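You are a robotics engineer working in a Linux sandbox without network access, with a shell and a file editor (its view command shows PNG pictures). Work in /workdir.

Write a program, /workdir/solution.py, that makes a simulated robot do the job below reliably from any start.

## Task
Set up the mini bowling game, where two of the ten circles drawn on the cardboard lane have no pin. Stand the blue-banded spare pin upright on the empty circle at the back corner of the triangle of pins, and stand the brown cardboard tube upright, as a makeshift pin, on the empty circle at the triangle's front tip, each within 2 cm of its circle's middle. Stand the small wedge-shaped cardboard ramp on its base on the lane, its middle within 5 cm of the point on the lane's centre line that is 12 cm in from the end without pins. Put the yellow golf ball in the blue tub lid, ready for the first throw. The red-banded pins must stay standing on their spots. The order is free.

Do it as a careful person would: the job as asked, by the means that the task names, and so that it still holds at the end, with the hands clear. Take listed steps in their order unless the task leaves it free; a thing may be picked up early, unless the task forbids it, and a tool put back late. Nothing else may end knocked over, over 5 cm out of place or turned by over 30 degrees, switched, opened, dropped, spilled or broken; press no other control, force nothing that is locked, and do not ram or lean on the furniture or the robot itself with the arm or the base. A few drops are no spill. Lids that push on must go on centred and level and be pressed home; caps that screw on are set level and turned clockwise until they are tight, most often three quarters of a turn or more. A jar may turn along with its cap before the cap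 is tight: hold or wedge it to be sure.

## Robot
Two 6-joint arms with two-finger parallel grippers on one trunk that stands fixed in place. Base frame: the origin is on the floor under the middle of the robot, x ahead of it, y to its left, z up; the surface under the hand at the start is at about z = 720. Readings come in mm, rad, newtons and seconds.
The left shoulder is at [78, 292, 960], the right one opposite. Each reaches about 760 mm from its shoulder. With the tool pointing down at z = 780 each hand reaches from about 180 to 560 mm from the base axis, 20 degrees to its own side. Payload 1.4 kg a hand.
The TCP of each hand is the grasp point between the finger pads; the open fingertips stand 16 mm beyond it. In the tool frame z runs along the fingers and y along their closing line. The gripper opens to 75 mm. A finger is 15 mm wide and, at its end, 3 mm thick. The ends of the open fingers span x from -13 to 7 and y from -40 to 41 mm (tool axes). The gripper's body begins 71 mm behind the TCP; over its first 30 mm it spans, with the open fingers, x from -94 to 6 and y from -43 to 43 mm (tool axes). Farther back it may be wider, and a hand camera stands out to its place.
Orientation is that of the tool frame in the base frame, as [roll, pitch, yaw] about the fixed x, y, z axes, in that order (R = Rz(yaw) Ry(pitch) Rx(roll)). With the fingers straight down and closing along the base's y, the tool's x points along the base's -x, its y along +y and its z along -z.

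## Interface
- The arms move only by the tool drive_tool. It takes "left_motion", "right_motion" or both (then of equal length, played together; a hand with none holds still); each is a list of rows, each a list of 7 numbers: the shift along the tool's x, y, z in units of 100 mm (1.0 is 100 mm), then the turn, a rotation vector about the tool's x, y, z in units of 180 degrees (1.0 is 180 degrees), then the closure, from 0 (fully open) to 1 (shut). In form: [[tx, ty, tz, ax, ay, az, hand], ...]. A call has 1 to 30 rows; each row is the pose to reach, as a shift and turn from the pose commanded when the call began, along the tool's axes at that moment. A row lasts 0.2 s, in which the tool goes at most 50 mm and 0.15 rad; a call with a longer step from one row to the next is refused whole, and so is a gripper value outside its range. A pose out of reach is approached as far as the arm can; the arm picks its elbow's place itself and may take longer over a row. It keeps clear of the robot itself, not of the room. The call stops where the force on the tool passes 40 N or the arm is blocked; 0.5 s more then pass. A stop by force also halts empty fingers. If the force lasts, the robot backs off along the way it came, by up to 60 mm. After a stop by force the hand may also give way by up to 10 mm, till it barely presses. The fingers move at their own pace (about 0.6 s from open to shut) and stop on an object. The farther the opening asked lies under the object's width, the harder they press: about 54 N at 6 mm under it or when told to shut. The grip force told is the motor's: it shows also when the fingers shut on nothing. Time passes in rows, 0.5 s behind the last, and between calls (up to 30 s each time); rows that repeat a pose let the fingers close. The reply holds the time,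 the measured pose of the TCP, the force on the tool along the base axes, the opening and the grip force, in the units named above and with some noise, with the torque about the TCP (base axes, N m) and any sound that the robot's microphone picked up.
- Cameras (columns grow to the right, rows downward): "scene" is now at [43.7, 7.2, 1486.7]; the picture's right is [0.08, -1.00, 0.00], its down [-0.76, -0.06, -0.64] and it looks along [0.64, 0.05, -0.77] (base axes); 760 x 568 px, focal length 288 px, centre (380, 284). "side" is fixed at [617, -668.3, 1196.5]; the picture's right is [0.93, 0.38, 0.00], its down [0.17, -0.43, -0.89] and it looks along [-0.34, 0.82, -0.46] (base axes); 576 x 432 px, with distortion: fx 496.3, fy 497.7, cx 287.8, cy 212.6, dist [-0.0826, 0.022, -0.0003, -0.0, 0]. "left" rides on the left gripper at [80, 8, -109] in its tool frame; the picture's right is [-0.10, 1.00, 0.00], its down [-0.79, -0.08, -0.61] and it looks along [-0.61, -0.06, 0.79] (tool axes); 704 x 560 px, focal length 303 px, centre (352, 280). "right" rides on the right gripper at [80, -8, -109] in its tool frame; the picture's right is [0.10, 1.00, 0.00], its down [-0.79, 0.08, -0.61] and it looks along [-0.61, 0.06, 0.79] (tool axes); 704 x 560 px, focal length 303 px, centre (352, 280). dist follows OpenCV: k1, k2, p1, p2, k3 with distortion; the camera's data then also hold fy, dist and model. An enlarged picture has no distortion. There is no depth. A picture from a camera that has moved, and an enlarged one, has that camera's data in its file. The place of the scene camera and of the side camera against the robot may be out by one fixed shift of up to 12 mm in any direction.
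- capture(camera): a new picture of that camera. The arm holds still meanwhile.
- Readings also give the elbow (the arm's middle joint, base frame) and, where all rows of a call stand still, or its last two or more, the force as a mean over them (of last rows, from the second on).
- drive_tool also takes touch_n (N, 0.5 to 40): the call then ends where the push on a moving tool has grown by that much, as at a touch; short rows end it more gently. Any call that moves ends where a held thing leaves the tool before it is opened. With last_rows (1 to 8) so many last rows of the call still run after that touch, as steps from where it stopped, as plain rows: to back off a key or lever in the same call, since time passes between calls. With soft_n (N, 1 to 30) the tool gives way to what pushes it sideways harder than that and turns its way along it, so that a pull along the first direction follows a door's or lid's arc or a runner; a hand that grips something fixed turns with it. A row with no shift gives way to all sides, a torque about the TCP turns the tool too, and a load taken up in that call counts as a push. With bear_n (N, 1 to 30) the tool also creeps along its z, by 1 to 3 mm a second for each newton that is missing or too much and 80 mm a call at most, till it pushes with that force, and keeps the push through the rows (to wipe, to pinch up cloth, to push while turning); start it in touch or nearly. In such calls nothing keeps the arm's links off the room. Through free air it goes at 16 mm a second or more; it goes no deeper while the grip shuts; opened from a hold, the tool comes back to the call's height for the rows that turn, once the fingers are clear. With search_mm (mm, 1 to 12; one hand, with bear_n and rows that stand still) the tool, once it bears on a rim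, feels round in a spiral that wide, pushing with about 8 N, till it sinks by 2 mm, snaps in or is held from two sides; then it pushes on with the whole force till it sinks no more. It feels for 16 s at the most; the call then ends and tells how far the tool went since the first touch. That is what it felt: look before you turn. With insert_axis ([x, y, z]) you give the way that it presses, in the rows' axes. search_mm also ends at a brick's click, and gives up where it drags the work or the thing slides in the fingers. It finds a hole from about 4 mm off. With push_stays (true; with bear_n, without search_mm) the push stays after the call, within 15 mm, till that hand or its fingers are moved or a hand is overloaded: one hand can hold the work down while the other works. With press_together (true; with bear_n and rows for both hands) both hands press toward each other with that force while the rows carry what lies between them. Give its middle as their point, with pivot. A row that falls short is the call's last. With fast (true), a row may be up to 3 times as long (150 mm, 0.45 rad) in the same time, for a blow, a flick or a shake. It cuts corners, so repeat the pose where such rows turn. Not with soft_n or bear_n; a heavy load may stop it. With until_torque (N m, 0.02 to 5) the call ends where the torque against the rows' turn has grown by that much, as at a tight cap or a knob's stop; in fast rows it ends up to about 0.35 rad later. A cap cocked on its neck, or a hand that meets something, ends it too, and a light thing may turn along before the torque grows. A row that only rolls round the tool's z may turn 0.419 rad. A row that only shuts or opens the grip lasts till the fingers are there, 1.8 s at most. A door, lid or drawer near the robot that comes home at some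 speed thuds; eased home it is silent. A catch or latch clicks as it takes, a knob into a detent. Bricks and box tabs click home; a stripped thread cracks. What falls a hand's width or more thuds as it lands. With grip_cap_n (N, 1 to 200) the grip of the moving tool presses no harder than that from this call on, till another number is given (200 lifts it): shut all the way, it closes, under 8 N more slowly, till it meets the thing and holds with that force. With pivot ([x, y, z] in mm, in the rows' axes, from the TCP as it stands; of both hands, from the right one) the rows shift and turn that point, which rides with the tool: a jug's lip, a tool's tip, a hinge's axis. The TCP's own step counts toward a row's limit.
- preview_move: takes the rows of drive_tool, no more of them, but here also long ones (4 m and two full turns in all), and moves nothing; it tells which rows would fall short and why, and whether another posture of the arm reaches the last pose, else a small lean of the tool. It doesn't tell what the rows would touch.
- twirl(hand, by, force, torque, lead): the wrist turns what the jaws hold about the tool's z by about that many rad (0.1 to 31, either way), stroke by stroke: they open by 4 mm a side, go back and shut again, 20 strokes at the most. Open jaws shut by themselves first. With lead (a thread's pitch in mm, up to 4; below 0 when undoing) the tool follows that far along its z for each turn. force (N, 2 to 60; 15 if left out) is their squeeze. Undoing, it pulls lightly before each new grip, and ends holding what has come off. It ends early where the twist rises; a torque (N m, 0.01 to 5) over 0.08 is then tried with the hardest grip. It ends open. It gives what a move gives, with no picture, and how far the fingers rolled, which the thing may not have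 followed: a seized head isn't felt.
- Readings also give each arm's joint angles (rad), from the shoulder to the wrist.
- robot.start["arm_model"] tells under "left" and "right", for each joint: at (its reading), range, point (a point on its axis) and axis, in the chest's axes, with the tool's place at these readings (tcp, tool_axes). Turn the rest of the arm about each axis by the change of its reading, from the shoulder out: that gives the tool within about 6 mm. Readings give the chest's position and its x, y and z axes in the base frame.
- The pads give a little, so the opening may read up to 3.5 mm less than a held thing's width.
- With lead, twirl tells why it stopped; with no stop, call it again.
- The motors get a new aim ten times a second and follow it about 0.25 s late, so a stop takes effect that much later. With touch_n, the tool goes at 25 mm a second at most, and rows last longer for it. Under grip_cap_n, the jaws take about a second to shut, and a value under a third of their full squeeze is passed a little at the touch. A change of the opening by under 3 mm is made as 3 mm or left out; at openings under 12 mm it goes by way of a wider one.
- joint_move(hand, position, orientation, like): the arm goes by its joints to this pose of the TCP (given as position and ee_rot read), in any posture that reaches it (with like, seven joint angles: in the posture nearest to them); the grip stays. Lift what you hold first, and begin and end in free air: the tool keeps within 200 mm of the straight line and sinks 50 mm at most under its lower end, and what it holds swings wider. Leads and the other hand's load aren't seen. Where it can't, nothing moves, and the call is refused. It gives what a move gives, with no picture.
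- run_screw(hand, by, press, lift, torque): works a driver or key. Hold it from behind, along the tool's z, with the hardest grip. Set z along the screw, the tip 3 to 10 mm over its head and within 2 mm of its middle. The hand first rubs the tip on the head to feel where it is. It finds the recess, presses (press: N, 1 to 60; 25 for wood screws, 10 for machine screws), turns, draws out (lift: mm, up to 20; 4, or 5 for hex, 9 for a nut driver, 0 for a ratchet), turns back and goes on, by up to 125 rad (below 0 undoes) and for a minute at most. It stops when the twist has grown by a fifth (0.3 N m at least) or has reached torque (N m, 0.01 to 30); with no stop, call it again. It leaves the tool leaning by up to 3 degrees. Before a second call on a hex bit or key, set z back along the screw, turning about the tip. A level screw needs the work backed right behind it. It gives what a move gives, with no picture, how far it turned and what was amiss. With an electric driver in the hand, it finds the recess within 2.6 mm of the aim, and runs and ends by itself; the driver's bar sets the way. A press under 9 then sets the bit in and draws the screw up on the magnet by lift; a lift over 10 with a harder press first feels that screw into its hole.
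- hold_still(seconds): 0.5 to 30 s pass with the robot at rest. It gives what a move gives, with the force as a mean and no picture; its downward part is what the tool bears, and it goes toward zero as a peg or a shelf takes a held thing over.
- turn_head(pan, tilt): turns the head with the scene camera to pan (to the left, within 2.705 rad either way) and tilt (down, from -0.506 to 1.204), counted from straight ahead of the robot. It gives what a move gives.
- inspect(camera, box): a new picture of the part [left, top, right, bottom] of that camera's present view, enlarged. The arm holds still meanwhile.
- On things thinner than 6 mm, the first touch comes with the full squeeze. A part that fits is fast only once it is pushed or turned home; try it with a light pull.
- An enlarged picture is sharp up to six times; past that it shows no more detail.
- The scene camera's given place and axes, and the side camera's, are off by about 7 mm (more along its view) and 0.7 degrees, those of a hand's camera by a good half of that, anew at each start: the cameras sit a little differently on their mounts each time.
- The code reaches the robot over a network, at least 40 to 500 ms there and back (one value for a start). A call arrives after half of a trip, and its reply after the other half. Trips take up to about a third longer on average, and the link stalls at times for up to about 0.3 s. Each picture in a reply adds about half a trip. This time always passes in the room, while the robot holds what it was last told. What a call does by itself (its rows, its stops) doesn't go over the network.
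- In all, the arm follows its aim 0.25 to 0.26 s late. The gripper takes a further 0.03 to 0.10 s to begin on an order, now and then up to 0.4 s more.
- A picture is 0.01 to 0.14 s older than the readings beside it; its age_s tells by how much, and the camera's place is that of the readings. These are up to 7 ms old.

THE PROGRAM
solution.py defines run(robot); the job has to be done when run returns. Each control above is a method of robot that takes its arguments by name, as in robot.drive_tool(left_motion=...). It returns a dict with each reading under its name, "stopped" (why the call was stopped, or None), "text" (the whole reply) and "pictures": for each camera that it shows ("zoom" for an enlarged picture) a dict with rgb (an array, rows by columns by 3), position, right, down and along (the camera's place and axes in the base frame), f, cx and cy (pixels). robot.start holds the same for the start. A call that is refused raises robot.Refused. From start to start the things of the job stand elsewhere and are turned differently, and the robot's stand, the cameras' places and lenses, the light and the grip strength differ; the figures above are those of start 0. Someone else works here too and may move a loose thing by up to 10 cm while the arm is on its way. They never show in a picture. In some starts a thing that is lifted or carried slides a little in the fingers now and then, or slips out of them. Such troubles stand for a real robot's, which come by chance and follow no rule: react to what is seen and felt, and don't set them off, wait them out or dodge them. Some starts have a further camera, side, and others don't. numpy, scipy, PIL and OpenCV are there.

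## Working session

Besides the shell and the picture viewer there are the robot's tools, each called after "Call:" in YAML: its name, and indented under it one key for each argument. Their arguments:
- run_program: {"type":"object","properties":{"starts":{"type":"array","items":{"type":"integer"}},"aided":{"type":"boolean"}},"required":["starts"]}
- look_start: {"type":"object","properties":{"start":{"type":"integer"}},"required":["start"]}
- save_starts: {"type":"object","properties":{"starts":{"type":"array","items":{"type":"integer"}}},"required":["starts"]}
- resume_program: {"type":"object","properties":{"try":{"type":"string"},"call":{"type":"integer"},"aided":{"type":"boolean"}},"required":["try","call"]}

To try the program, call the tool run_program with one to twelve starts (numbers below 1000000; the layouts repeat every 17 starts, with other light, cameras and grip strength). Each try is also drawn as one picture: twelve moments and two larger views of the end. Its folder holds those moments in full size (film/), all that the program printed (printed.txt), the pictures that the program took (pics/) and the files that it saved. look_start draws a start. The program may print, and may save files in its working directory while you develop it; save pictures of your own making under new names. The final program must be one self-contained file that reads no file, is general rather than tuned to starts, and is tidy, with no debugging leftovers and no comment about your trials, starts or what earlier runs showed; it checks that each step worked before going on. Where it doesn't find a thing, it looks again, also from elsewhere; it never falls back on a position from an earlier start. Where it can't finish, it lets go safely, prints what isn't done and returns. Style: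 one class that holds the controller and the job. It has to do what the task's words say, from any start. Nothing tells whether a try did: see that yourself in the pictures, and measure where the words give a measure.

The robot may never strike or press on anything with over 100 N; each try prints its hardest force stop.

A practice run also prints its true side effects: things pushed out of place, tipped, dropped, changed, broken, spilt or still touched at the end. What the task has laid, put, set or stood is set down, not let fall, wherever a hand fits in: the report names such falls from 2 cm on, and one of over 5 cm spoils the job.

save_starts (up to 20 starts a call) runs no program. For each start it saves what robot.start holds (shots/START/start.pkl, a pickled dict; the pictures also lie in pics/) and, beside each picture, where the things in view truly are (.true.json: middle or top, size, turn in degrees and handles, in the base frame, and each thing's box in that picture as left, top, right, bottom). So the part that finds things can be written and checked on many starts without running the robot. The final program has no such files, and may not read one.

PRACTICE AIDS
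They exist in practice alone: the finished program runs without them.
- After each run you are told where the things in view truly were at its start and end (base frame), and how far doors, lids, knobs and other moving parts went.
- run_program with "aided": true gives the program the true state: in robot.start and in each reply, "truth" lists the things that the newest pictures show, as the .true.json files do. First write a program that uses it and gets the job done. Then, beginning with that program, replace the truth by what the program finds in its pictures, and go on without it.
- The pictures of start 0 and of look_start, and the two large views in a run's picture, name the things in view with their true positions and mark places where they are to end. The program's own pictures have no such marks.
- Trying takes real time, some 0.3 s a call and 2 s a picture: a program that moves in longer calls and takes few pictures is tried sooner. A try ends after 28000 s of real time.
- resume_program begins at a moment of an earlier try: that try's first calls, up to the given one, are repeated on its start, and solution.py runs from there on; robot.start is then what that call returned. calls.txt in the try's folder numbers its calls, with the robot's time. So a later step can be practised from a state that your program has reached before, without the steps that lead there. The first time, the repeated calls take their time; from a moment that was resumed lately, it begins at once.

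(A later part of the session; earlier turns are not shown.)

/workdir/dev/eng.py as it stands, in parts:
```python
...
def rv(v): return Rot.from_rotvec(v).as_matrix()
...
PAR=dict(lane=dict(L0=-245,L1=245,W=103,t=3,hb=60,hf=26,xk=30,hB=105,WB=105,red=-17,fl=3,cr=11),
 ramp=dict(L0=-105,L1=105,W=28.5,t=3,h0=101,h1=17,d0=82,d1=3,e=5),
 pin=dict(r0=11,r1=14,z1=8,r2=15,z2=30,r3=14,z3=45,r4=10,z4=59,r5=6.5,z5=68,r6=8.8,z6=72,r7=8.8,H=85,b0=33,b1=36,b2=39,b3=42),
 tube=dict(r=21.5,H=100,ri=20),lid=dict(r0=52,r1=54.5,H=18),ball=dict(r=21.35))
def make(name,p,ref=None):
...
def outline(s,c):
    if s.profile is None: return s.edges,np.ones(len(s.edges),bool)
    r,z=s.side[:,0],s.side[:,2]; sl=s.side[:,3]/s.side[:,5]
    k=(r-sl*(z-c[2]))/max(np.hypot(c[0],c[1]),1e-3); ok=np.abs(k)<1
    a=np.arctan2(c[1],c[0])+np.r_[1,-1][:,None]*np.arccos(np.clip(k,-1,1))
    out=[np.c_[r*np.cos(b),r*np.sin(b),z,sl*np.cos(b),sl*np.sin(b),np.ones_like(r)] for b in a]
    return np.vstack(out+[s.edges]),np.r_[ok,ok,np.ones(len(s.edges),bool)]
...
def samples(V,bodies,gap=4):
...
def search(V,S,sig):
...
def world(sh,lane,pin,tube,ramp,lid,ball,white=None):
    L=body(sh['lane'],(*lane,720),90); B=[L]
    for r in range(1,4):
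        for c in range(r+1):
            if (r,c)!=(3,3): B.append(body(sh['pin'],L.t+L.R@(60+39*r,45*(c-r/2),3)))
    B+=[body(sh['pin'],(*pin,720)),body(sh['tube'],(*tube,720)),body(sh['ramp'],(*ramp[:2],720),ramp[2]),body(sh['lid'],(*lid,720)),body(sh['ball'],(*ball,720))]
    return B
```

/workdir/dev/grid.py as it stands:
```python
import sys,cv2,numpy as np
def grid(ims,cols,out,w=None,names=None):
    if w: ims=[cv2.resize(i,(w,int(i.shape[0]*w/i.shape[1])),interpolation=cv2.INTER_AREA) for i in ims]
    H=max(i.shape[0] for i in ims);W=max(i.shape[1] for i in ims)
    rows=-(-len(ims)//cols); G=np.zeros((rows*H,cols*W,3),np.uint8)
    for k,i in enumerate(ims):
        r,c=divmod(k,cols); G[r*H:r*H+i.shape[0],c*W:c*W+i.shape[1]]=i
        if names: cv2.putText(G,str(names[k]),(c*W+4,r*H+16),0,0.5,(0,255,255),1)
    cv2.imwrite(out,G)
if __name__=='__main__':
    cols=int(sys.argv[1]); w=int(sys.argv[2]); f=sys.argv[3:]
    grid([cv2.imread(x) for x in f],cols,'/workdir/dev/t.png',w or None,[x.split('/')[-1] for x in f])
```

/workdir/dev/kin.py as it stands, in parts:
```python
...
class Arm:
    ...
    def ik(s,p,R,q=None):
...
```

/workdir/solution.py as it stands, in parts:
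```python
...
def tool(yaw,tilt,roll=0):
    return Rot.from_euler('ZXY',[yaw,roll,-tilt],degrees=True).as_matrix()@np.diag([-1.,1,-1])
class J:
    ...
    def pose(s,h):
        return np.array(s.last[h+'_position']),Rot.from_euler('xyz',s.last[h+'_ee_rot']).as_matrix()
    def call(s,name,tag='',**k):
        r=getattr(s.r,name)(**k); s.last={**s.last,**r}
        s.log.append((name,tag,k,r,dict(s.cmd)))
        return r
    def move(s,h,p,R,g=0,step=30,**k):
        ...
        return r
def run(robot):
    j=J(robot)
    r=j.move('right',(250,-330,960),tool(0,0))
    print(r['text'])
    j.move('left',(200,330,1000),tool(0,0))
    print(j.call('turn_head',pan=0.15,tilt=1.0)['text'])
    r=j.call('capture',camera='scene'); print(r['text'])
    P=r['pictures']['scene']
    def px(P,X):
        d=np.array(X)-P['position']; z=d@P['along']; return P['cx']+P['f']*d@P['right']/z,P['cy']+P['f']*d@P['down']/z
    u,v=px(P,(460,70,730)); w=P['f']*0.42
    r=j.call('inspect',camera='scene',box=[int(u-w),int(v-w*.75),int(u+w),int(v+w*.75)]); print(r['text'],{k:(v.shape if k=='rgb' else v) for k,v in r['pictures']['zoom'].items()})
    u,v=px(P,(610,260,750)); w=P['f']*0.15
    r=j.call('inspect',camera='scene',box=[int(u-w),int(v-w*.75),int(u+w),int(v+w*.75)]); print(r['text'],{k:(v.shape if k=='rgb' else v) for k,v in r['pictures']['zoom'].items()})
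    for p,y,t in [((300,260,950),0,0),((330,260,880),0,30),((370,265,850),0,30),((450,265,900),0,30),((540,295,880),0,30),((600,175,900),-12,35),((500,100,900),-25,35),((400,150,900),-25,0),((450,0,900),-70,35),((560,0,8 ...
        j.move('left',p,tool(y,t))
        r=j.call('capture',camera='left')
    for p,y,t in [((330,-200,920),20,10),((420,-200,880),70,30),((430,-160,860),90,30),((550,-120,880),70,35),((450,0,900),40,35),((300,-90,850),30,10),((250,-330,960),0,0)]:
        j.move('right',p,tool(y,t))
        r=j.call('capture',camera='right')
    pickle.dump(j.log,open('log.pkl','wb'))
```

View /workdir/dev/t.png

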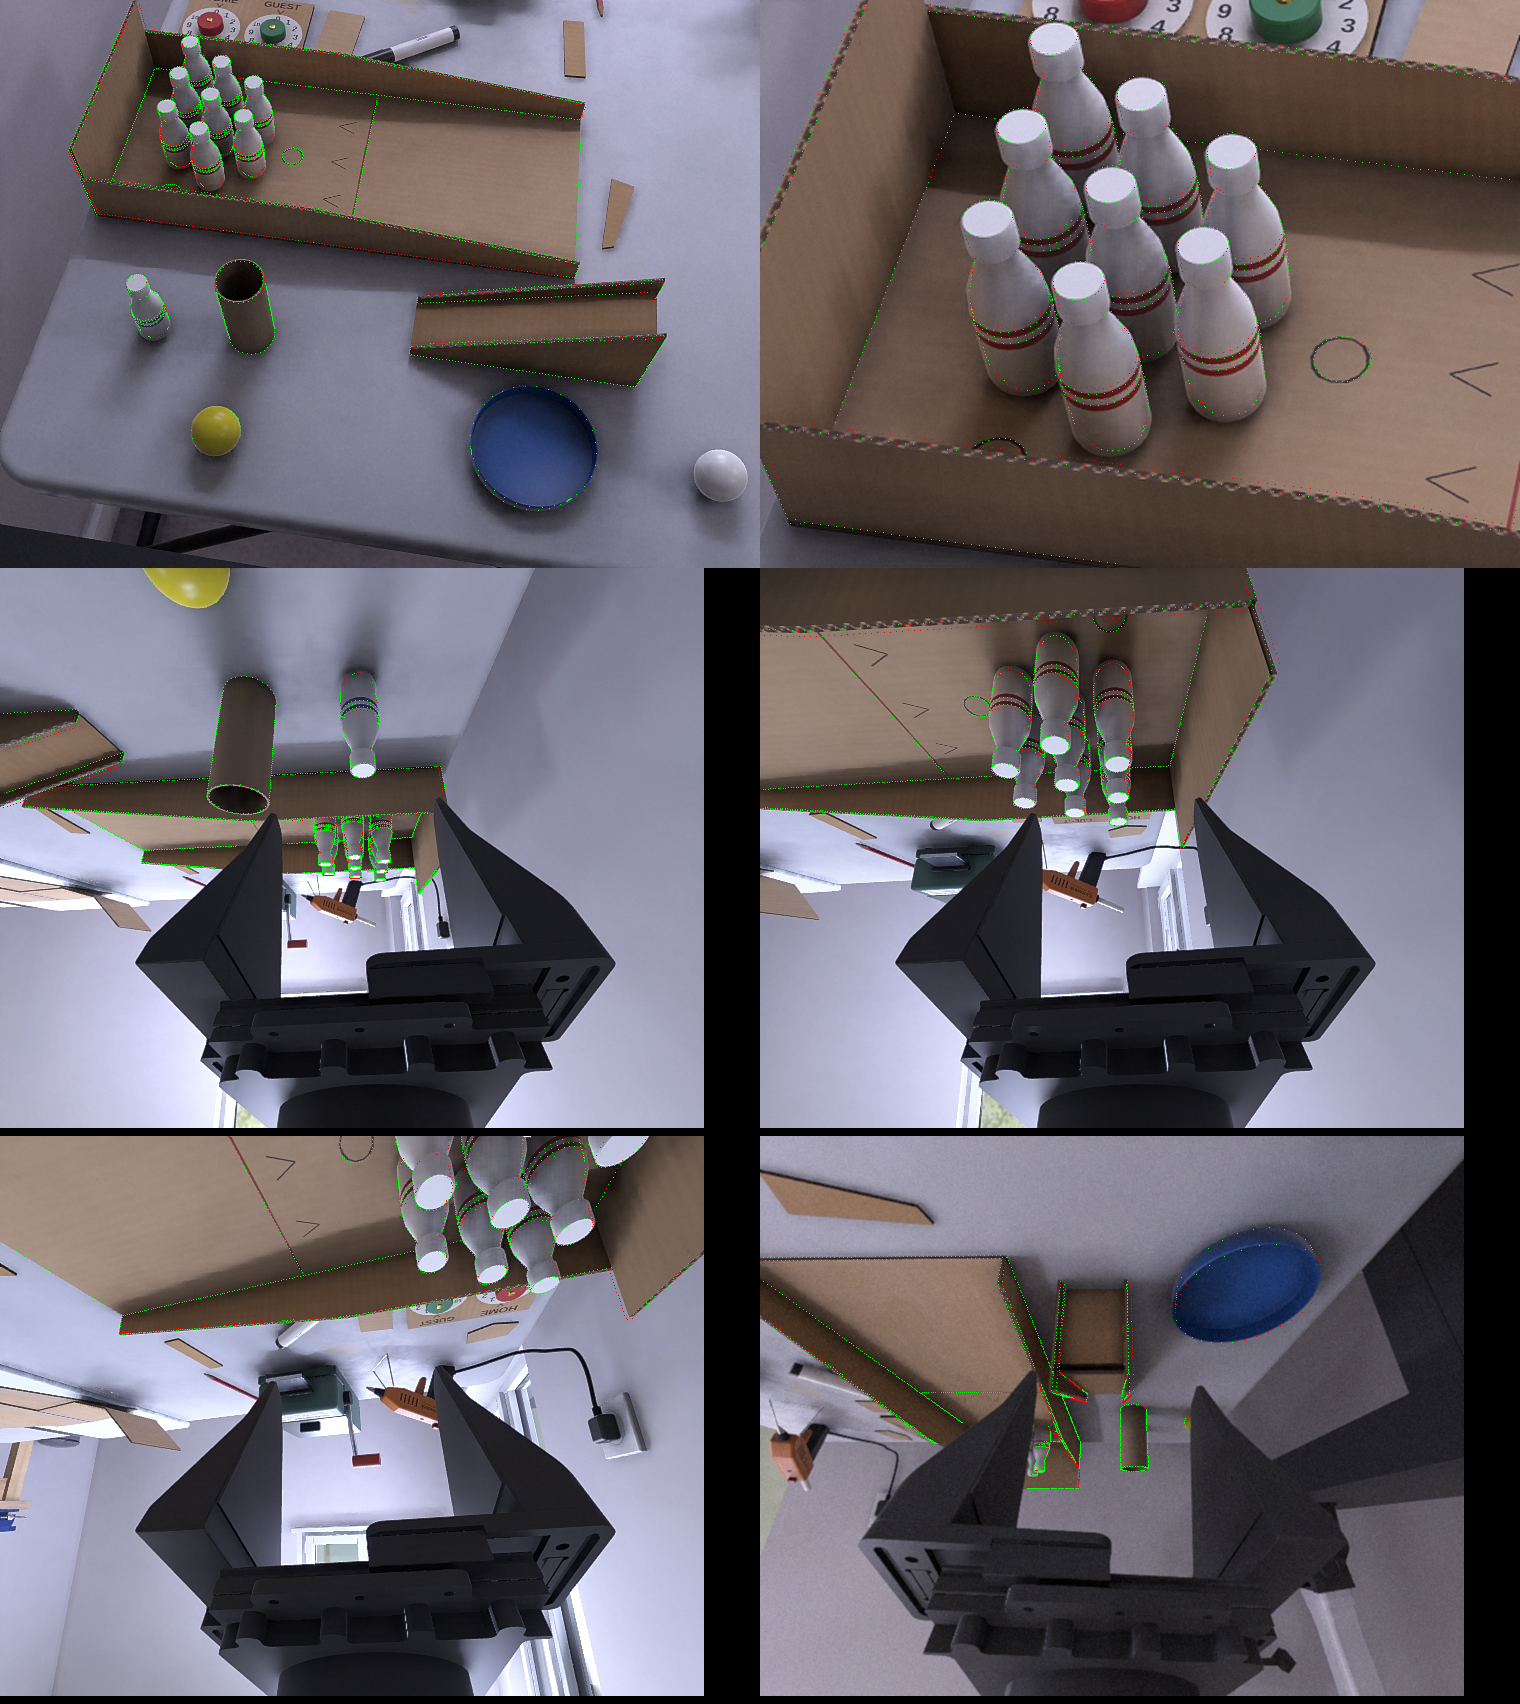

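```bash
cd /workdir/dev; cat > f2.py <<'E'
from eng import *
import copy
np.set_printoptions(precision=1,suppress=True,linewidth=200)
D=[d for d in pickle.load(open('f1.pkl','rb')) if d[7]>0.6]
par=copy.deepcopy(PAR); par['lane']['W']=104.5
keys=[(n,k) for n in par for k in par[n] if (n,k) not in [('pin','z1'),('pin','z2'),('pin','z3'),('pin','z4')]]
pos=dict(lane=[612.8,120],pin=[392,268.],tube=[400,176.],lid=[325,-93.],ball=[293,181.])
names=['lane']+['pin']*9+['tube','ramp','lid','ball']
p0=np.array([par[n][k] for n,k in keys],float)
for it,sig in enumerate([3,2.5,2,2,1.5,1.5,1.2,1.2]):
    sh={n:make(n,par[n]) for n in par}
    alt=[]
    for n,k in keys:
        q=dict(par[n]); q[k]+=0.05; alt.append(make(n,q,sh[n]))
    N=len(keys); H=np.eye(N)/3**2; b=-(np.array([par[n][k] for n,k in keys])-p0)/3**2; store=[]
    for i,cam,U,V,tcp,t2,ramp,q,last in D:
        B=world(sh,pos['lane'],pos['pin'],pos['tube'],ramp,pos['lid'],pos['ball'])
        S=samples(U,B); off,w=search(U,S,sig*(2 if i==5 else 1)); W=w/(1+(off/(0.7*sig))**2)**2/10
        Jc=-np.c_[S.g,np.cross(S.X-t2,S.g)]; Js=np.zeros((len(off),N))
        for k,bd in enumerate(B):
            m=S.k==k
            if not m.any(): continue
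            c=(U.p-bd.t)@bd.R; E0=outline(bd.shape,c)[0][S.i[m],:3]
            for j,(n,_) in enumerate(keys):
                if n==names[k]: Js[m,j]=(((outline(alt[j],c)[0][S.i[m],:3]-E0)@bd.R.T)*S.g[m]).sum(1)/0.05
        A=Jc.T@(Jc*W[:,None])+np.diag([1e-2]*3+[100]*3); Bm=Jc.T@(Js*W[:,None]); a=Jc.T@(W*off)
        H+=Js.T@(Js*W[:,None])-Bm.T@np.linalg.solve(A,Bm); b+=Js.T@(W*off)-Bm.T@np.linalg.solve(A,a); store.append((A,Bm,a))
    d=np.linalg.solve(H,b)
    for (n,k),x in zip(keys,d): par[n][k]+=x
    for (i,cam,U,V,tcp,t2,*_),(A,Bm,a) in zip(D,store):
        e=np.linalg.solve(A,a-Bm@d); dR=rv(e[3:]); U.p=t2+dR@(U.p-t2)+e[:3]; U.R=dR@U.R; t2+=e[:3]
for n in par: print(n,{k:round(float(v),1) for k,v in par[n].items()})
for i,cam,U,V,tcp,t2,ramp,q,last in D:
    if cam=='zoom': print(i,U.p-V.p,np.degrees(Rot.from_matrix(U.R@V.R.T).as_rotvec())); continue
    R=Rot.from_euler('xyz',last[cam+'_ee_rot']).as_matrix()
    print(i,cam,tcp,'dtcp',t2-tcp,'tool',R.T@(t2-tcp),'rot tool',R.T@np.degrees(Rot.from_matrix(U.R@V.R.T).as_rotvec()),np.degrees(last[cam+'_joint angles'])[[0,1,3,4,5,6]].round())
pickle.dump((D,par),open('f2.pkl','wb'))
E
python3 f2.py
```

```text
lane {'L0': -244.5, 'L1': 244.6, 'W': 104.6, 't': 2.2, 'hb': 59.5, 'hf': 27.2, 'xk': 26.7, 'hB': 104.7, 'WB': 104.7, 'red': -18.0, 'fl': 2.4, 'cr': 10.8}
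ramp {'L0': -104.5, 'L1': 104.5, 'W': 28.5, 't': 3.2, 'h0': 100.4, 'h1': 11.8, 'd0': 86.2, 'd1': 3.3, 'e': 2.3}
pin {'r0': 13.3, 'r1': 15.4, 'z1': 8.0, 'r2': 15.2, 'z2': 30.0, 'r3': 15.4, 'z3': 45.0, 'r4': 10.8, 'z4': 59.0, 'r5': 7.9, 'z5': 66.6, 'r6': 10.0, 'z6': 73.8, 'r7': 9.0, 'H': 85.2, 'b0': 33.7, 'b1': 37.8, 'b2': 41.1, 'b3': 41.1}
tube {'r': 21.2, 'H': 99.2, 'ri': 20.1}
lid {'r0': 52.3, 'r1': 54.4, 'H': 16.4}
ball {'r': 20.5}
4 [-5.6 -5.5  7.9] [-0.4 -0.4  0.2]
5 [-4.7 -5.4  8.9] [-0.4 -0.3  0.1]
7 left [297.2 261.  949.5] dtcp [ 3.9 -1.8 -0.1] tool [-3.9 -1.8  0.1] rot tool [-1.5 -1.3 -2.9] [  8.   3. 108.  69.  90.   8.]
9 left [331.  260.2 879.9] dtcp [ 2.8 -2.2  3.9] tool [-4.4 -2.3 -2. ] rot tool [-1.3 -1.1 -2.9] [ 10. -12. 141.  21.  95.   9.]
11 left [366.4 264.8 849.7] dtcp [ 3.1 -3.3  4.1] tool [-4.7 -3.3 -2.1] rot tool [-1.3 -1.1 -2.7] [  8.   0. 138.  12.  94.   7.]
13 left [449.1 263.8 900.8] dtcp [ 2.2 -4.3  3.5] tool [-3.6 -4.3 -1.9] rot tool [-1.3 -1.  -2.7] [  6.  11. 113.  25.  93.   6.]
15 left [539.1 294.9 881.8] dtcp [ 2.1 -4.8  3.4] tool [-3.5 -4.8 -1.8] rot tool [-1.5 -0.7 -2.7] [ 1. 31. 91. 28. 91.  1.]
17 left [599.4 174.6 904. ] dtcp [ 0.4 -4.2  3. ] tool [-2.8 -4.1 -1.7] rot tool [-1.5 -0.7 -2.8] [13. 43. 68. 34. 91.  1.]
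19 left [500.5  99.4 896. ] dtcp [ 0.  -4.4  2.9] tool [-3.2 -4.  -1.4] rot tool [-1.8 -0.5 -2.6] [24. 28. 93. 25. 90. -0.]
21 left [399.9 149.4 901.5] dtcp [ 1.6 -6.  -0.8] tool [-4.  -4.8  0.8] rot tool [-2.  -1.  -2.6] [24. 33. 79. 67. 90. -1.]
23 left [452.    0.3 906.2] dtcp [-2.1 -0.7  0.8] tool [-0.4 -2.2 -0.7] rot tool [-1.9  0.4 -2.4] [ 33.  32.  84.  34.  70. -31.]
25 left [560.2  -0.7 884.9] dtcp [-4.6 -3.9 -0.1] tool [-1.7 -5.7  1.3] rot tool [-1.8  0.7 -2.2] [ 27.  62.  36.  54.  67. -37.]
27 left [352.1  48.9 896.8] dtcp [ 0.4 -5.6 -0.4] tool [-3.8 -4.   1.1] rot tool [-2.1 -0.6 -2.7] [41. 27. 89. 54. 90.  0.]
29 left [299.3 179.5 829.1] dtcp [ 3.1 -4.5  1. ] tool [-4.6 -3.1 -0.3] rot tool [-1.8 -1.  -2.5] [ 26.  10. 129.  31.  91.   6.]
31 left [250.  299.8 976.7] dtcp [ 3.6 -2.1  0.2] tool [-3.5 -2.1 -0.3] rot tool [-1.7 -1.2 -2.6] [  0.  -8. 113.  76.  90.   0.]
33 right [ 327.3 -201.9  919. ] dtcp [-0.2 -1.2 -1.4] tool [ 0.8 -1.1  1.2] rot tool [-1.3  0.   6.1] [ 20.   5. 113.  53.  90.  -0.]
35 right [ 418.2 -200.9  880.6] dtcp [-0.2 -0.1  2.1] tool [-0.9  0.1 -1.9] rot tool [-0.7 -1.4  5.6] [ 10.  16. 110.  38.  65. -57.]
37 right [ 430.1 -163.   861.1] dtcp [-0.7 -2.6 -1.6] tool [3.1 0.6 0.1] rot tool [ 0.2 -1.8  5.8] [ 14.  26. 100.  45.  62. -73.]
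39 right [ 549.1 -121.   884.2] dtcp [ 0.1 -3.6  0.1] tool [ 2.7 -1.3 -2. ] rot tool [-0.7 -1.2  5.9] [ 15.  45.  67.  46.  62. -50.]
41 right [449.1  -0.5 894.2] dtcp [-0.3 -3.9 -4.2] tool [ 4.6 -2.8  1.9] rot tool [-0.8  0.6  5.4] [37. 30. 91. 25. 88. -3.]
43 right [301.  -89.3 847.6] dtcp [ 0.4 -3.8 -4.3] tool [ 2.3 -3.5  4. ] rot tool [-0.7  0.6  5.8] [ 41.  18. 114.  38.  92.  11.]
```

```bash
cd /workdir; python3 - <<'E'
s=open('solution.py').read()
s=s[:s.index('def run(robot)')]+'''
def run(robot):
    j=J(robot)
    j.move('right',(330,-200,930),tool(0,0))
    j.move('left',(200,330,1000),tool(0,0))
    def px(P,X):
        d=np.array(X)-P['position']; z=d@P['along']; return P['cx']+P['f']*d@P['right']/z,P['cy']+P['f']*d@P['down']/z
    P=robot.start['pictures']['side']
    for yaw in (22,112):
        j.move('right',(380,-150,900),tool(yaw,0))
        u,v=px(P,(390,-150,960)); w=110
        j.call('inspect',camera='side',box=[int(u-w),max(0,int(v-w*.75)),int(u+w),int(v+w*.75)])
    j.move('right',(300,-330,930),tool(0,0))
    for g in (0,0.45,0.9):
        j.move('right',(300,-330,930),tool(0,0),g)
        j.move('right',(300,-330,930),tool(0,0),g)
        print(j.last['right_width'])
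        j.call('capture',camera='right')
    j.move('left',(300,250,930),tool(0,0))
    for g in (0,0.45,0.9):
        j.move('left',(300,250,930),tool(0,0),g)
        j.move('left',(300,250,930),tool(0,0),g)
        print(j.last['left_width'])
        j.call('capture',camera='left')
    for tgt,R in [((400,260,900),tool(0,30)),((400,260,870),tool(0,30)),((600,180,900),tool(-10,35)),((600,180,870),tool(-10,35)),((597,183,870),tool(-10,35))]:
        tgt=np.array(tgt,float); off=np.zeros(3)
        for i in range(5):
            j.move('left',tgt+off,R,step=10)
            e=tgt-j.pose('left')[0]; print('   -> miss',np.round(-e,1)); off+=e
    print(robot.preview_move(left_motion=[[0,0,2,0,0,0,0]]))
    pickle.dump(j.log,open('log.pkl','wb'))
'''
open('solution.py','w').write(s)
E
```

```text
(no output)
```

Call:
run_program:
  starts: [0]

```text
start 0: the program ran to its end; ended at 70 s after 52 calls; force stops 0; side effects: none; picture: runs/003_start0/film.png
truly, at the start (base frame, mm): blue-banded spare pin middle [392.0, 268.0, 762.0], turned 108.0 degrees; left corner spot top [545.0, 297.0, 723.0], turned 90.0 degrees; cardboard tube middle [400.0, 176.0, 770.0], turned 13.0 degrees; front pin spot top [613.0, 180.0, 723.0], turned 90.0 degrees; small trial ramp middle [430.0, -80.0, 770.0], turned 90.0 degrees; head of the lane top [613.0, -13.0, 723.0], turned 90.0 degrees; golf ball middle [293.0, 181.0, 741.0], turned 108.0 degrees; blue tub lid top [325.0, -93.0, 724.0], turned 1.0 degrees; tub lid middle [325.0, -93.0, 729.0], turned 1.0 degrees; golf ball middle [320.0, -250.0, 741.0], turned 90.0 degrees; bowling pin middle [568.0, 258.0, 766.0], turned -70.0 degrees; bowling pin middle [590.0, 219.0, 766.0], turned 170.0 degrees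; tapered cardboard offcut middle [591.0, -164.0, 722.0], turned 170.0 degrees; bowling pin middle [590.0, 297.0, 766.0], turned 50.0 degrees; bowling pin middle [613.0, 258.0, 766.0], turned -110.0 degrees; bowling lane middle [613.0, 120.0, 772.0], turned 90.0 degrees
truly, at the end (base frame, mm): blue-banded spare pin middle [392.0, 268.0, 762.0], turned 108.0 degrees; left corner spot top [545.0, 297.0, 723.0], turned 90.0 degrees; cardboard tube middle [400.0, 176.0, 770.0], turned 13.0 degrees; front pin spot top [613.0, 180.0, 723.0], turned 90.0 degrees; small trial ramp middle [430.0, -80.0, 770.0], turned 90.0 degrees; head of the lane top [613.0, -13.0, 723.0], turned 90.0 degrees; golf ball middle [293.0, 181.0, 741.0], turned 108.0 degrees; blue tub lid top [325.0, -93.0, 724.0], turned 1.0 degrees; bowling pin middle [590.0, 219.0, 766.0], turned 170.0 degrees; bowling pin middle [635.0, 219.0, 766.0], turned 130.0 degrees; bowling pin middle [613.0, 258.0, 766.0], turned -110.0 degrees; bowling lane middle [613.0, 120.0, 772.0], turned 90.0 degrees; bowling pin middle [568.0, 258.0, 766.0], turned -70.0 degrees; bowling pin middle [658.0, 258.0, 766.0], turned -150.0 degrees; bowling pin middle [590.0, 297.0, 766.0], turned 50.0 degrees; bowling pin middle [635.0, 297.0, 766.0], turned 10.0 degrees
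0.4 -0.1 -0.7]
left [399. 261. 867.] err [ 0.7 -1.3  2.4] [-0.1 -0.2  0. ] None [-0.1, -0.9, 0.6] [] 46.8
   -> miss [-0.4 -0.1 -0.7]
left [399. 261. 868.] err [ 0.3 -1.3  1.6] [-0.1 -0.2  0. ] None [-0.6, 0.0, 0.3] [] 48.0
   -> miss [-0.4 -0.  -0.8]
left [600. 180. 900.] err [-0.8  1.4  4. ] [-0.2 -0.6  0.5] None [-5.8, 1.2, -0.3] [] 53.3
   -> miss [-0.8  1.4  4. ]
left [601. 179. 896.] err [-1.7  1.9  3.4] [-0.1 -0.2  0.5] None [-5.2, 1.8, 0.2] [] 54.5
   -> miss [-0.9  0.5 -0.6]
left [602. 178. 897.] err [-2.1  2.1  2.6] [-0.1 -0.2  0.5] None [-6.5, 1.8, -0.1] [] 55.7
   -> miss [-0.4  0.2 -0.8]
left [602. 178. 897.] err [-0.4  2.   3.4] [-0.2 -0.5  0.5] None [-6.0, 1.1, -0.8] [] 56.8
   -> miss [ 1.7 -0.1  0.8]
left [600. 178. 897.] err [1.2 1.4 4.3] [-0.2 -0.6  0.5] None [-1.8, 1.1, 0.3] [] 58.0
   -> miss [ 1.6 -0.6  0.9]
left [600. 180. 870.] err [1.7 0.2 9.2] [-0.2 -0.9  0.5] None [0.4, 0.3, 1.5] [] 59.5
   -> miss [1.7 0.2 9.2]
left [598. 180. 861.] err [1.5 0.4 8.1] [-0.2 -0.9  0.5] None [0.7, 0.0, 1.6] [] 60.7
   -> miss [-0.2  0.2 -1.1]
left [598. 180. 862.] err [1.1 0.8 6.4] [-0.2 -0.8  0.5] None [-3.7, 0.9, 1.2] [] 61.8
   -> miss [-0.4  0.4 -1.7]
left [599. 179. 864.] err [0.7 1.  4.8] [-0.2 -0.8  0.3] None [-3.5, 0.4, 0.7] [] 63.0
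   -> miss [-0.4  0.2 -1.6]
left [599. 179. 865.] err [0.4 1.3 3.5] [-0.2 -0.6  0.3] None [-5.1, 1.1, -0.9] [] 64.1
   -> miss [-0.3  0.3 -1.3]
left [597. 183. 870.] err [ 2.3 -0.9 -1.2] [-0.1 -0.5  0.4] None [3.1, -1.4, 0.5] [] 65.3
   -> miss [ 2.3 -0.9 -1.2]
left [595. 184. 871.] err [ 1.2 -0.8 -6.2] [0.1 0.2 0.3] None [4.9, -1.8, -0.3] [] 66.4
   -> miss [-1.1  0.1 -5. ]
left [596. 184. 876.] err [ -3.2  -0.1 -11.1] [0.2 1.  0.3] None [0.1, -0.3, -1.6] [] 67.6
   -> miss [-4.4  0.7 -4.9]
left [600. 183. 881.] err [-1.2 -0.8 -3.4] [ 0.  -0.   0.3] None [-2.5, 0.8, -1.3] [] 68.8
   -> miss [ 2.  -0.7  7.7]
left [598. 184. 873.] err [ 1.5 -1.2  2.3] [-0.  -0.3  0.3] None [3.2, -1.1, -0.1] [] 69.9
   -> miss [ 2.7 -0.4  5.7]
{'stopped': None, 'text': 'left hand would fall short: row 1 (row 1: the arm is stretched; short by 47.0 mm and 0.0 rad; no clear posture reaches the last pose from here; it does with the tool turned by [-0.087, -0.524, 0.0] rad about the base axes)', 'left hand would fall short': 'row 1 (row 1: the arm is stretched; short by 47.0 mm and 0.0 rad; no clear posture reaches the last pose from here; it does with the tool turned by [-0.087, -0.524, 0.0] rad about the base axes)', 'pictures': {}}
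```

```bash
cd /workdir; grep -v "^left\|^right" runs/003_start0/printed.txt | head -18; python3 dev/grid.py 3 0 runs/003_start0/pics/*zoom.png $(ls runs/003_start0/pics/*_left.png | tail -3) $(ls runs/003_start0/pics/*_right.png | tail -2|head -1)
```

```text
75.1
41.0
7.9
75.1
41.0
7.9
   -> miss [-0.2 -0.9  1.3]
   -> miss [ 1.2 -0.   1.4]
   -> miss [-0.4  0.3 -1. ]
   -> miss [-0.4  0.3 -1. ]
   -> miss [-0.4 -0.1 -1. ]
   -> miss [ 1.3 -0.5  3.7]
   -> miss [ 0.2 -0.6  0.1]
   -> miss [-0.4 -0.1 -0.7]
   -> miss [-0.4 -0.1 -0.7]
   -> miss [-0.4 -0.  -0.8]
   -> miss [-0.8  1.4  4. ]
   -> miss [-0.9  0.5 -0.6]
```

View /workdir/dev/t.png

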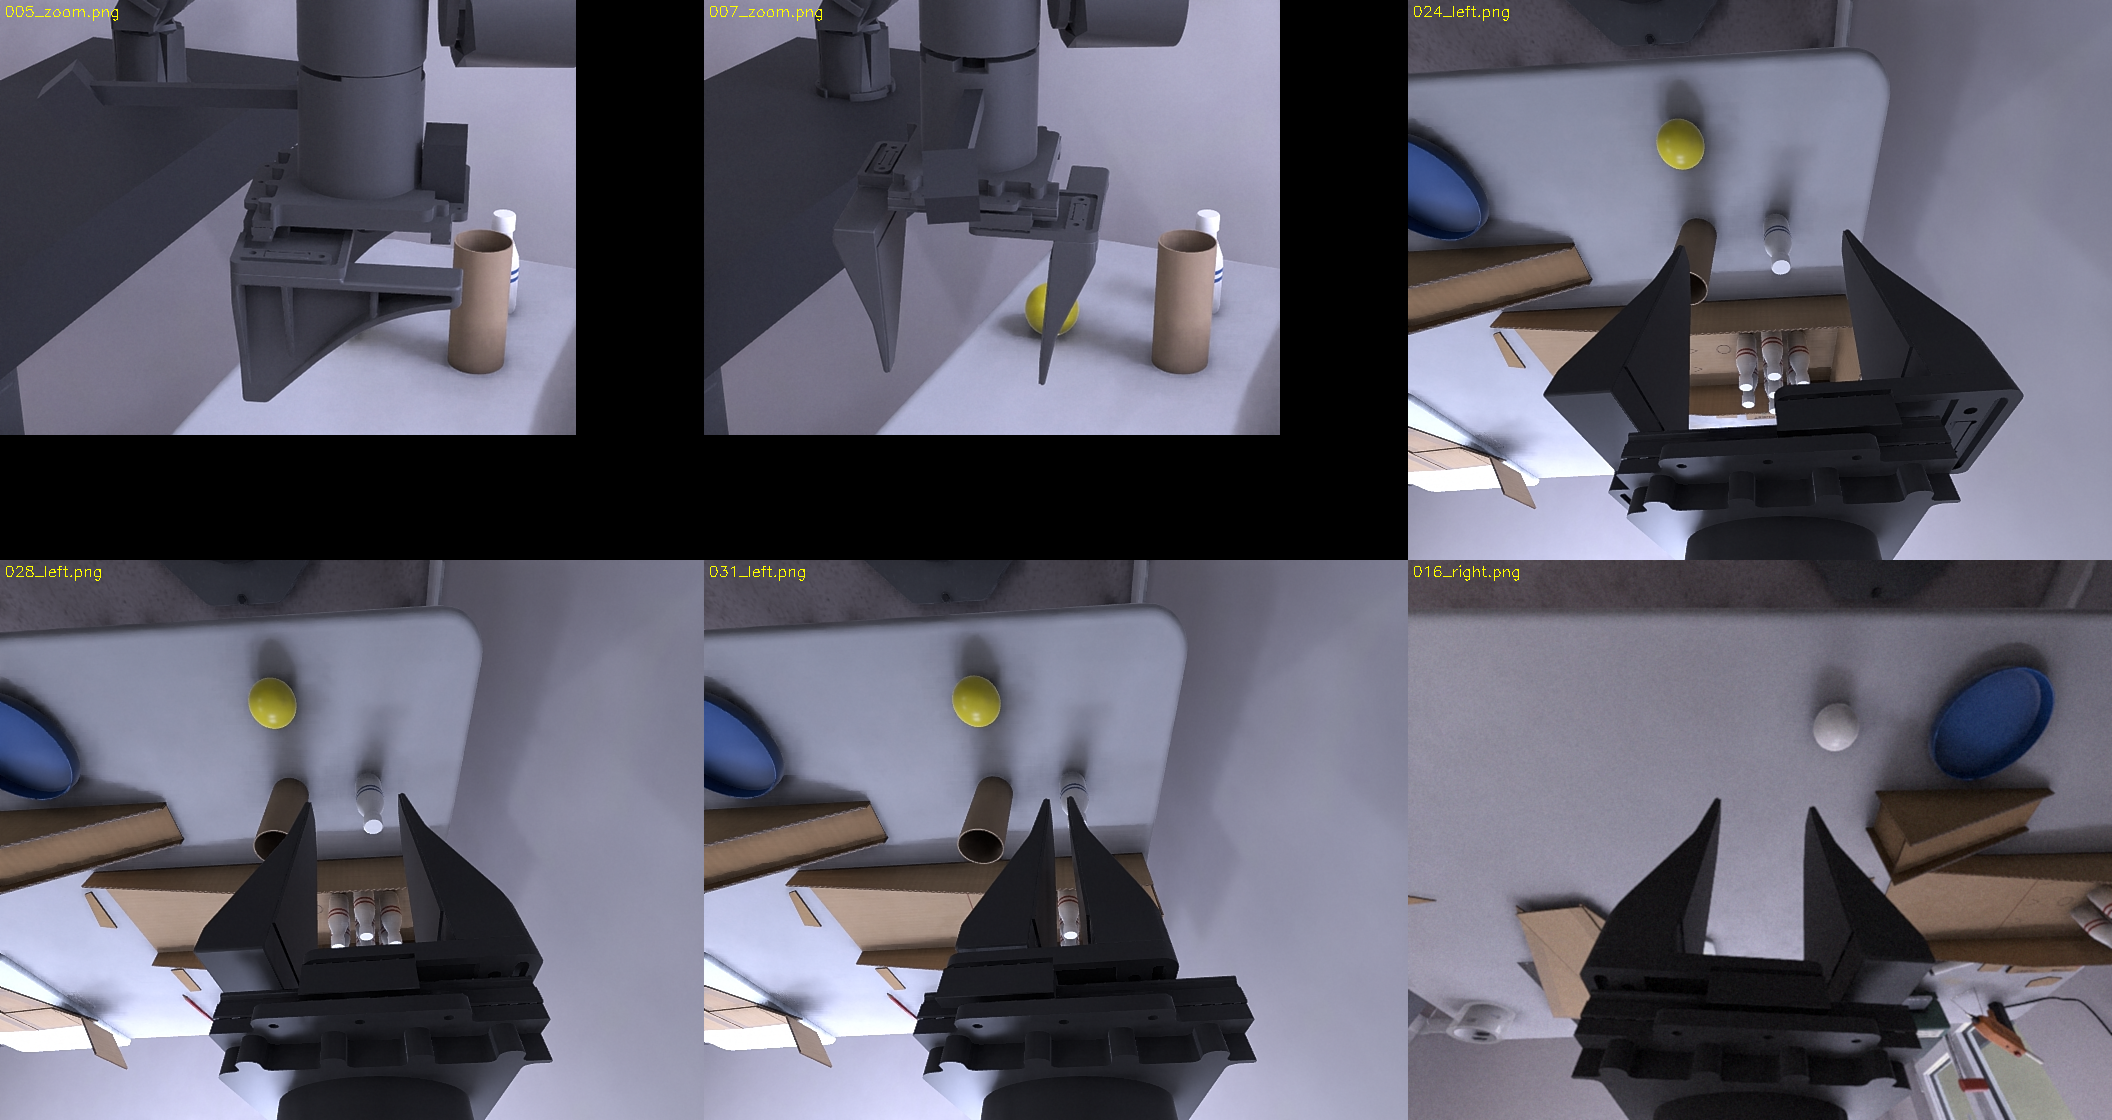

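```bash
cd /workdir/dev; cat > fr.py <<'E'
from kin import *
np.set_printoptions(precision=2,suppress=True,linewidth=200,formatter={'float':lambda x:'%6.2f'%x})
st=pickle.load(open('../shots/0/start.pkl','rb'))
A={h:Arm(st['arm_model'][h]) for h in ('left','right')}
for f in ('002','003'):
    log=pickle.load(open(f'../runs/{f}_start0/log.pkl','rb')); prev={h:A[h].q0 for h in A}; pm=dict(prev)
    for name,tag,k,r,cmd in log:
        if name!='drive_tool': continue
        h='left' if 'left_motion' in k else 'right'
        q=np.array(r[h+'_joint angles'])[[0,1,3,4,5,6]]
        qc,e=A[h].ik(*cmd[h],q)
        if h=='left' and (f=='002' or cmd[h][0][0]>350): print('dcmd',np.degrees(qc-prev[h]),'dmeas',np.degrees(q-pm[h])[1:4],'lag',np.degrees(qc-q))
        prev[h]=qc; pm[h]=q
E
python3 fr.py
```

```text
dcmd [-33.30 -22.18  20.01   2.15   0.37 -33.20] dmeas [-22.23  20.04   1.75] lag [ -0.24   0.05  -0.02   0.40  -0.13  -0.41]
dcmd [ 17.26  22.20  -7.80 -14.40  -0.00  17.26] dmeas [ 21.83  -7.22 -13.98] lag [  0.24   0.43  -0.60  -0.03   0.10   0.24]
dcmd [  2.07 -15.91  33.60 -47.30   5.03   0.74] dmeas [-15.13  32.72 -47.21] lag [  0.18  -0.36   0.28  -0.11   0.21   0.06]
dcmd [ -2.56  12.99  -3.50  -9.67  -1.26  -2.23] dmeas [ 12.09  -2.81  -9.40] lag [ -0.25   0.54  -0.41  -0.38  -0.31  -0.34]
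dcmd [ -1.74  11.00 -25.24  14.15  -0.87  -1.51] dmeas [ 11.00 -25.10  13.29] lag [ -0.27   0.54  -0.56   0.47  -0.38  -0.47]
dcmd [ -5.14  19.61 -22.71   2.97  -2.56  -4.45] dmeas [ 19.54 -22.52   2.92] lag [ -0.14   0.62  -0.75   0.52  -0.25  -0.34]
dcmd [ 12.50  12.24 -22.99   5.76   0.34   0.37] dmeas [ 11.97 -22.98   5.79] lag [ -0.01   0.88  -0.77   0.49  -0.14  -0.14]
dcmd [ 11.21 -16.50  26.67 -10.17  -1.02  -1.46] dmeas [-14.67  25.27  -9.17] lag [ -0.03  -0.95   0.64  -0.51   0.04  -0.23]
dcmd [ -0.43   6.62 -14.45  42.83   0.35  -0.55] dmeas [  5.27 -13.58  42.17] lag [ -0.07   0.39  -0.23   0.15   0.22  -0.09]
dcmd [  9.52  -1.38   5.49 -33.48 -19.97 -30.20] dmeas [ -1.60   4.98 -33.17] lag [  0.17   0.62   0.28  -0.15  -0.15  -0.15]
dcmd [ -6.47  29.78 -48.28  20.74  -3.06  -6.12] dmeas [ 29.91 -48.07  20.57] lag [ -0.11   0.49   0.07   0.02  -0.24  -0.20]
dcmd [ 13.75 -35.62  52.93  -0.19  23.16  38.11] dmeas [-34.38  52.60  -0.40] lag [  0.23  -0.75   0.40   0.23   0.40   0.33]
dcmd [-14.50 -16.82  40.26 -23.39   0.96   5.42] dmeas [-17.30  40.57 -23.09] lag [ -0.17  -0.26   0.10  -0.06   0.10   0.13]
dcmd [-26.23 -17.99 -17.16  45.09  -1.08  -6.13] dmeas [-17.70 -16.67  44.58] lag [  0.02  -0.55  -0.39   0.45   0.10   0.02]
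dcmd [ -2.26  -3.25  12.95 -39.47   3.86  -3.29] dmeas [ -2.81  12.20 -38.73] lag [ -0.06  -0.14   0.50  -0.71   0.18  -0.11]
dcmd [ -0.18   0.13   0.19  -0.33  -0.09  -0.15] dmeas [  0.00   0.00  -0.40] lag [ -0.06  -0.01   0.69  -0.63   0.10  -0.15]
dcmd [  0.03  -0.13   0.48  -0.35   0.02   0.03] dmeas [  0.00   0.63  -0.40] lag [ -0.09  -0.14   0.53  -0.58   0.11  -0.12]
dcmd [  0.05   0.01  -0.25   0.25   0.02   0.04] dmeas [  0.00   0.00   0.00] lag [ -0.04  -0.14   0.28  -0.33   0.13  -0.08]
dcmd [  0.05   0.01  -0.25   0.25   0.02   0.04] dmeas [  0.00   0.00   0.00] lag [  0.01  -0.13   0.03  -0.09   0.16  -0.04]
dcmd [  0.05   3.02   4.18  -7.19   0.03   0.04] dmeas [  2.52   3.78  -6.76] lag [  0.06   0.37   0.43  -0.52   0.18   0.00]
dcmd [ -0.06   0.15   0.80  -0.95  -0.03  -0.05] dmeas [  0.17   0.57  -0.80] lag [ -0.00   0.35   0.65  -0.67   0.04  -0.05]
dcmd [ -0.11  -0.04   0.08  -0.04  -0.05  -0.09] dmeas [  0.11   0.23  -0.23] lag [ -0.11   0.20   0.50  -0.48   0.10  -0.15]
dcmd [ -0.03  -0.00  -0.18   0.18  -0.01  -0.03] dmeas [  0.00   0.00   0.00] lag [ -0.14   0.19   0.32  -0.30   0.08  -0.17]
dcmd [ -0.03  -0.00  -0.18   0.18  -0.01  -0.03] dmeas [  0.00   0.00   0.00] lag [ -0.17   0.19   0.14  -0.12   0.07  -0.20]
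dcmd [  5.33  38.70 -61.63  17.76  -2.12  -4.18] dmeas [ 37.87 -60.50  17.02] lag [  0.12   1.01  -0.98   0.61  -0.16  -0.37]
dcmd [  0.14   0.41   0.21  -0.62   0.08   0.11] dmeas [  0.63  -0.11   0.00] lag [  0.20   0.79  -0.66  -0.01  -0.19  -0.26]
dcmd [  0.03   0.26  -0.59   0.34   0.02   0.03] dmeas [  0.06  -0.17   0.00] lag [  0.12   1.00  -1.08   0.33  -0.17  -0.23]
dcmd [  0.01   0.09  -0.34   0.25   0.01   0.01] dmeas [  0.23  -0.63   0.00] lag [  0.24   0.86  -0.79   0.58  -0.05  -0.22]
dcmd [  0.03  -0.43   0.93  -0.50   0.02   0.03] dmeas [  0.00   0.11   0.00] lag [  0.16   0.43   0.02   0.08  -0.15  -0.19]
dcmd [ -0.22   1.01   4.38  -5.40  -0.12  -0.18] dmeas [  0.57   4.18  -5.10] lag [  0.06   0.86   0.22  -0.21  -0.16  -0.37]
dcmd [  0.07   0.16   1.87  -2.03   0.04   0.05] dmeas [  0.11   2.01  -2.18] lag [  0.01   0.91   0.09  -0.07  -0.23  -0.31]
dcmd [  0.02  -0.01  -0.24   0.25   0.01   0.01] dmeas [  0.11   0.00   0.06] lag [  0.03   0.78  -0.15   0.13  -0.22  -0.30]
dcmd [  0.03   0.01  -0.42   0.41   0.02   0.03] dmeas [  0.00   0.00   0.00] lag [  0.07   0.79  -0.57   0.53  -0.20  -0.27]
dcmd [  0.01  -0.01  -0.36   0.36   0.01   0.01] dmeas [  0.11  -0.29   0.29] lag [  0.08   0.67  -0.64   0.61  -0.08  -0.26]
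dcmd [ -0.39  -1.04   0.70   0.33  -0.23  -0.32] dmeas [ -0.11   0.00   0.23] lag [ -0.14  -0.26   0.06   0.71  -0.19  -0.41]
dcmd [ -0.04  -0.67   0.88  -0.21  -0.02  -0.04] dmeas [  0.00   0.69   0.00] lag [ -0.07  -0.92   0.26   0.50  -0.22  -0.33]
dcmd [ -0.02  -0.01  -1.15   1.16  -0.01  -0.01] dmeas [ -0.23  -0.06   1.09] lag [ -0.09  -0.70  -0.84   0.57  -0.23  -0.35]
dcmd [ -0.03   0.84  -2.60   1.74  -0.02  -0.02] dmeas [  0.11  -2.64   1.60] lag [ -0.12   0.03  -0.80   0.71  -0.24  -0.37]
dcmd [ -0.03  -0.11   1.97  -1.85  -0.02  -0.02] dmeas [  0.00   0.63  -0.92] lag [ -0.15  -0.08   0.54  -0.22  -0.26  -0.40]
```

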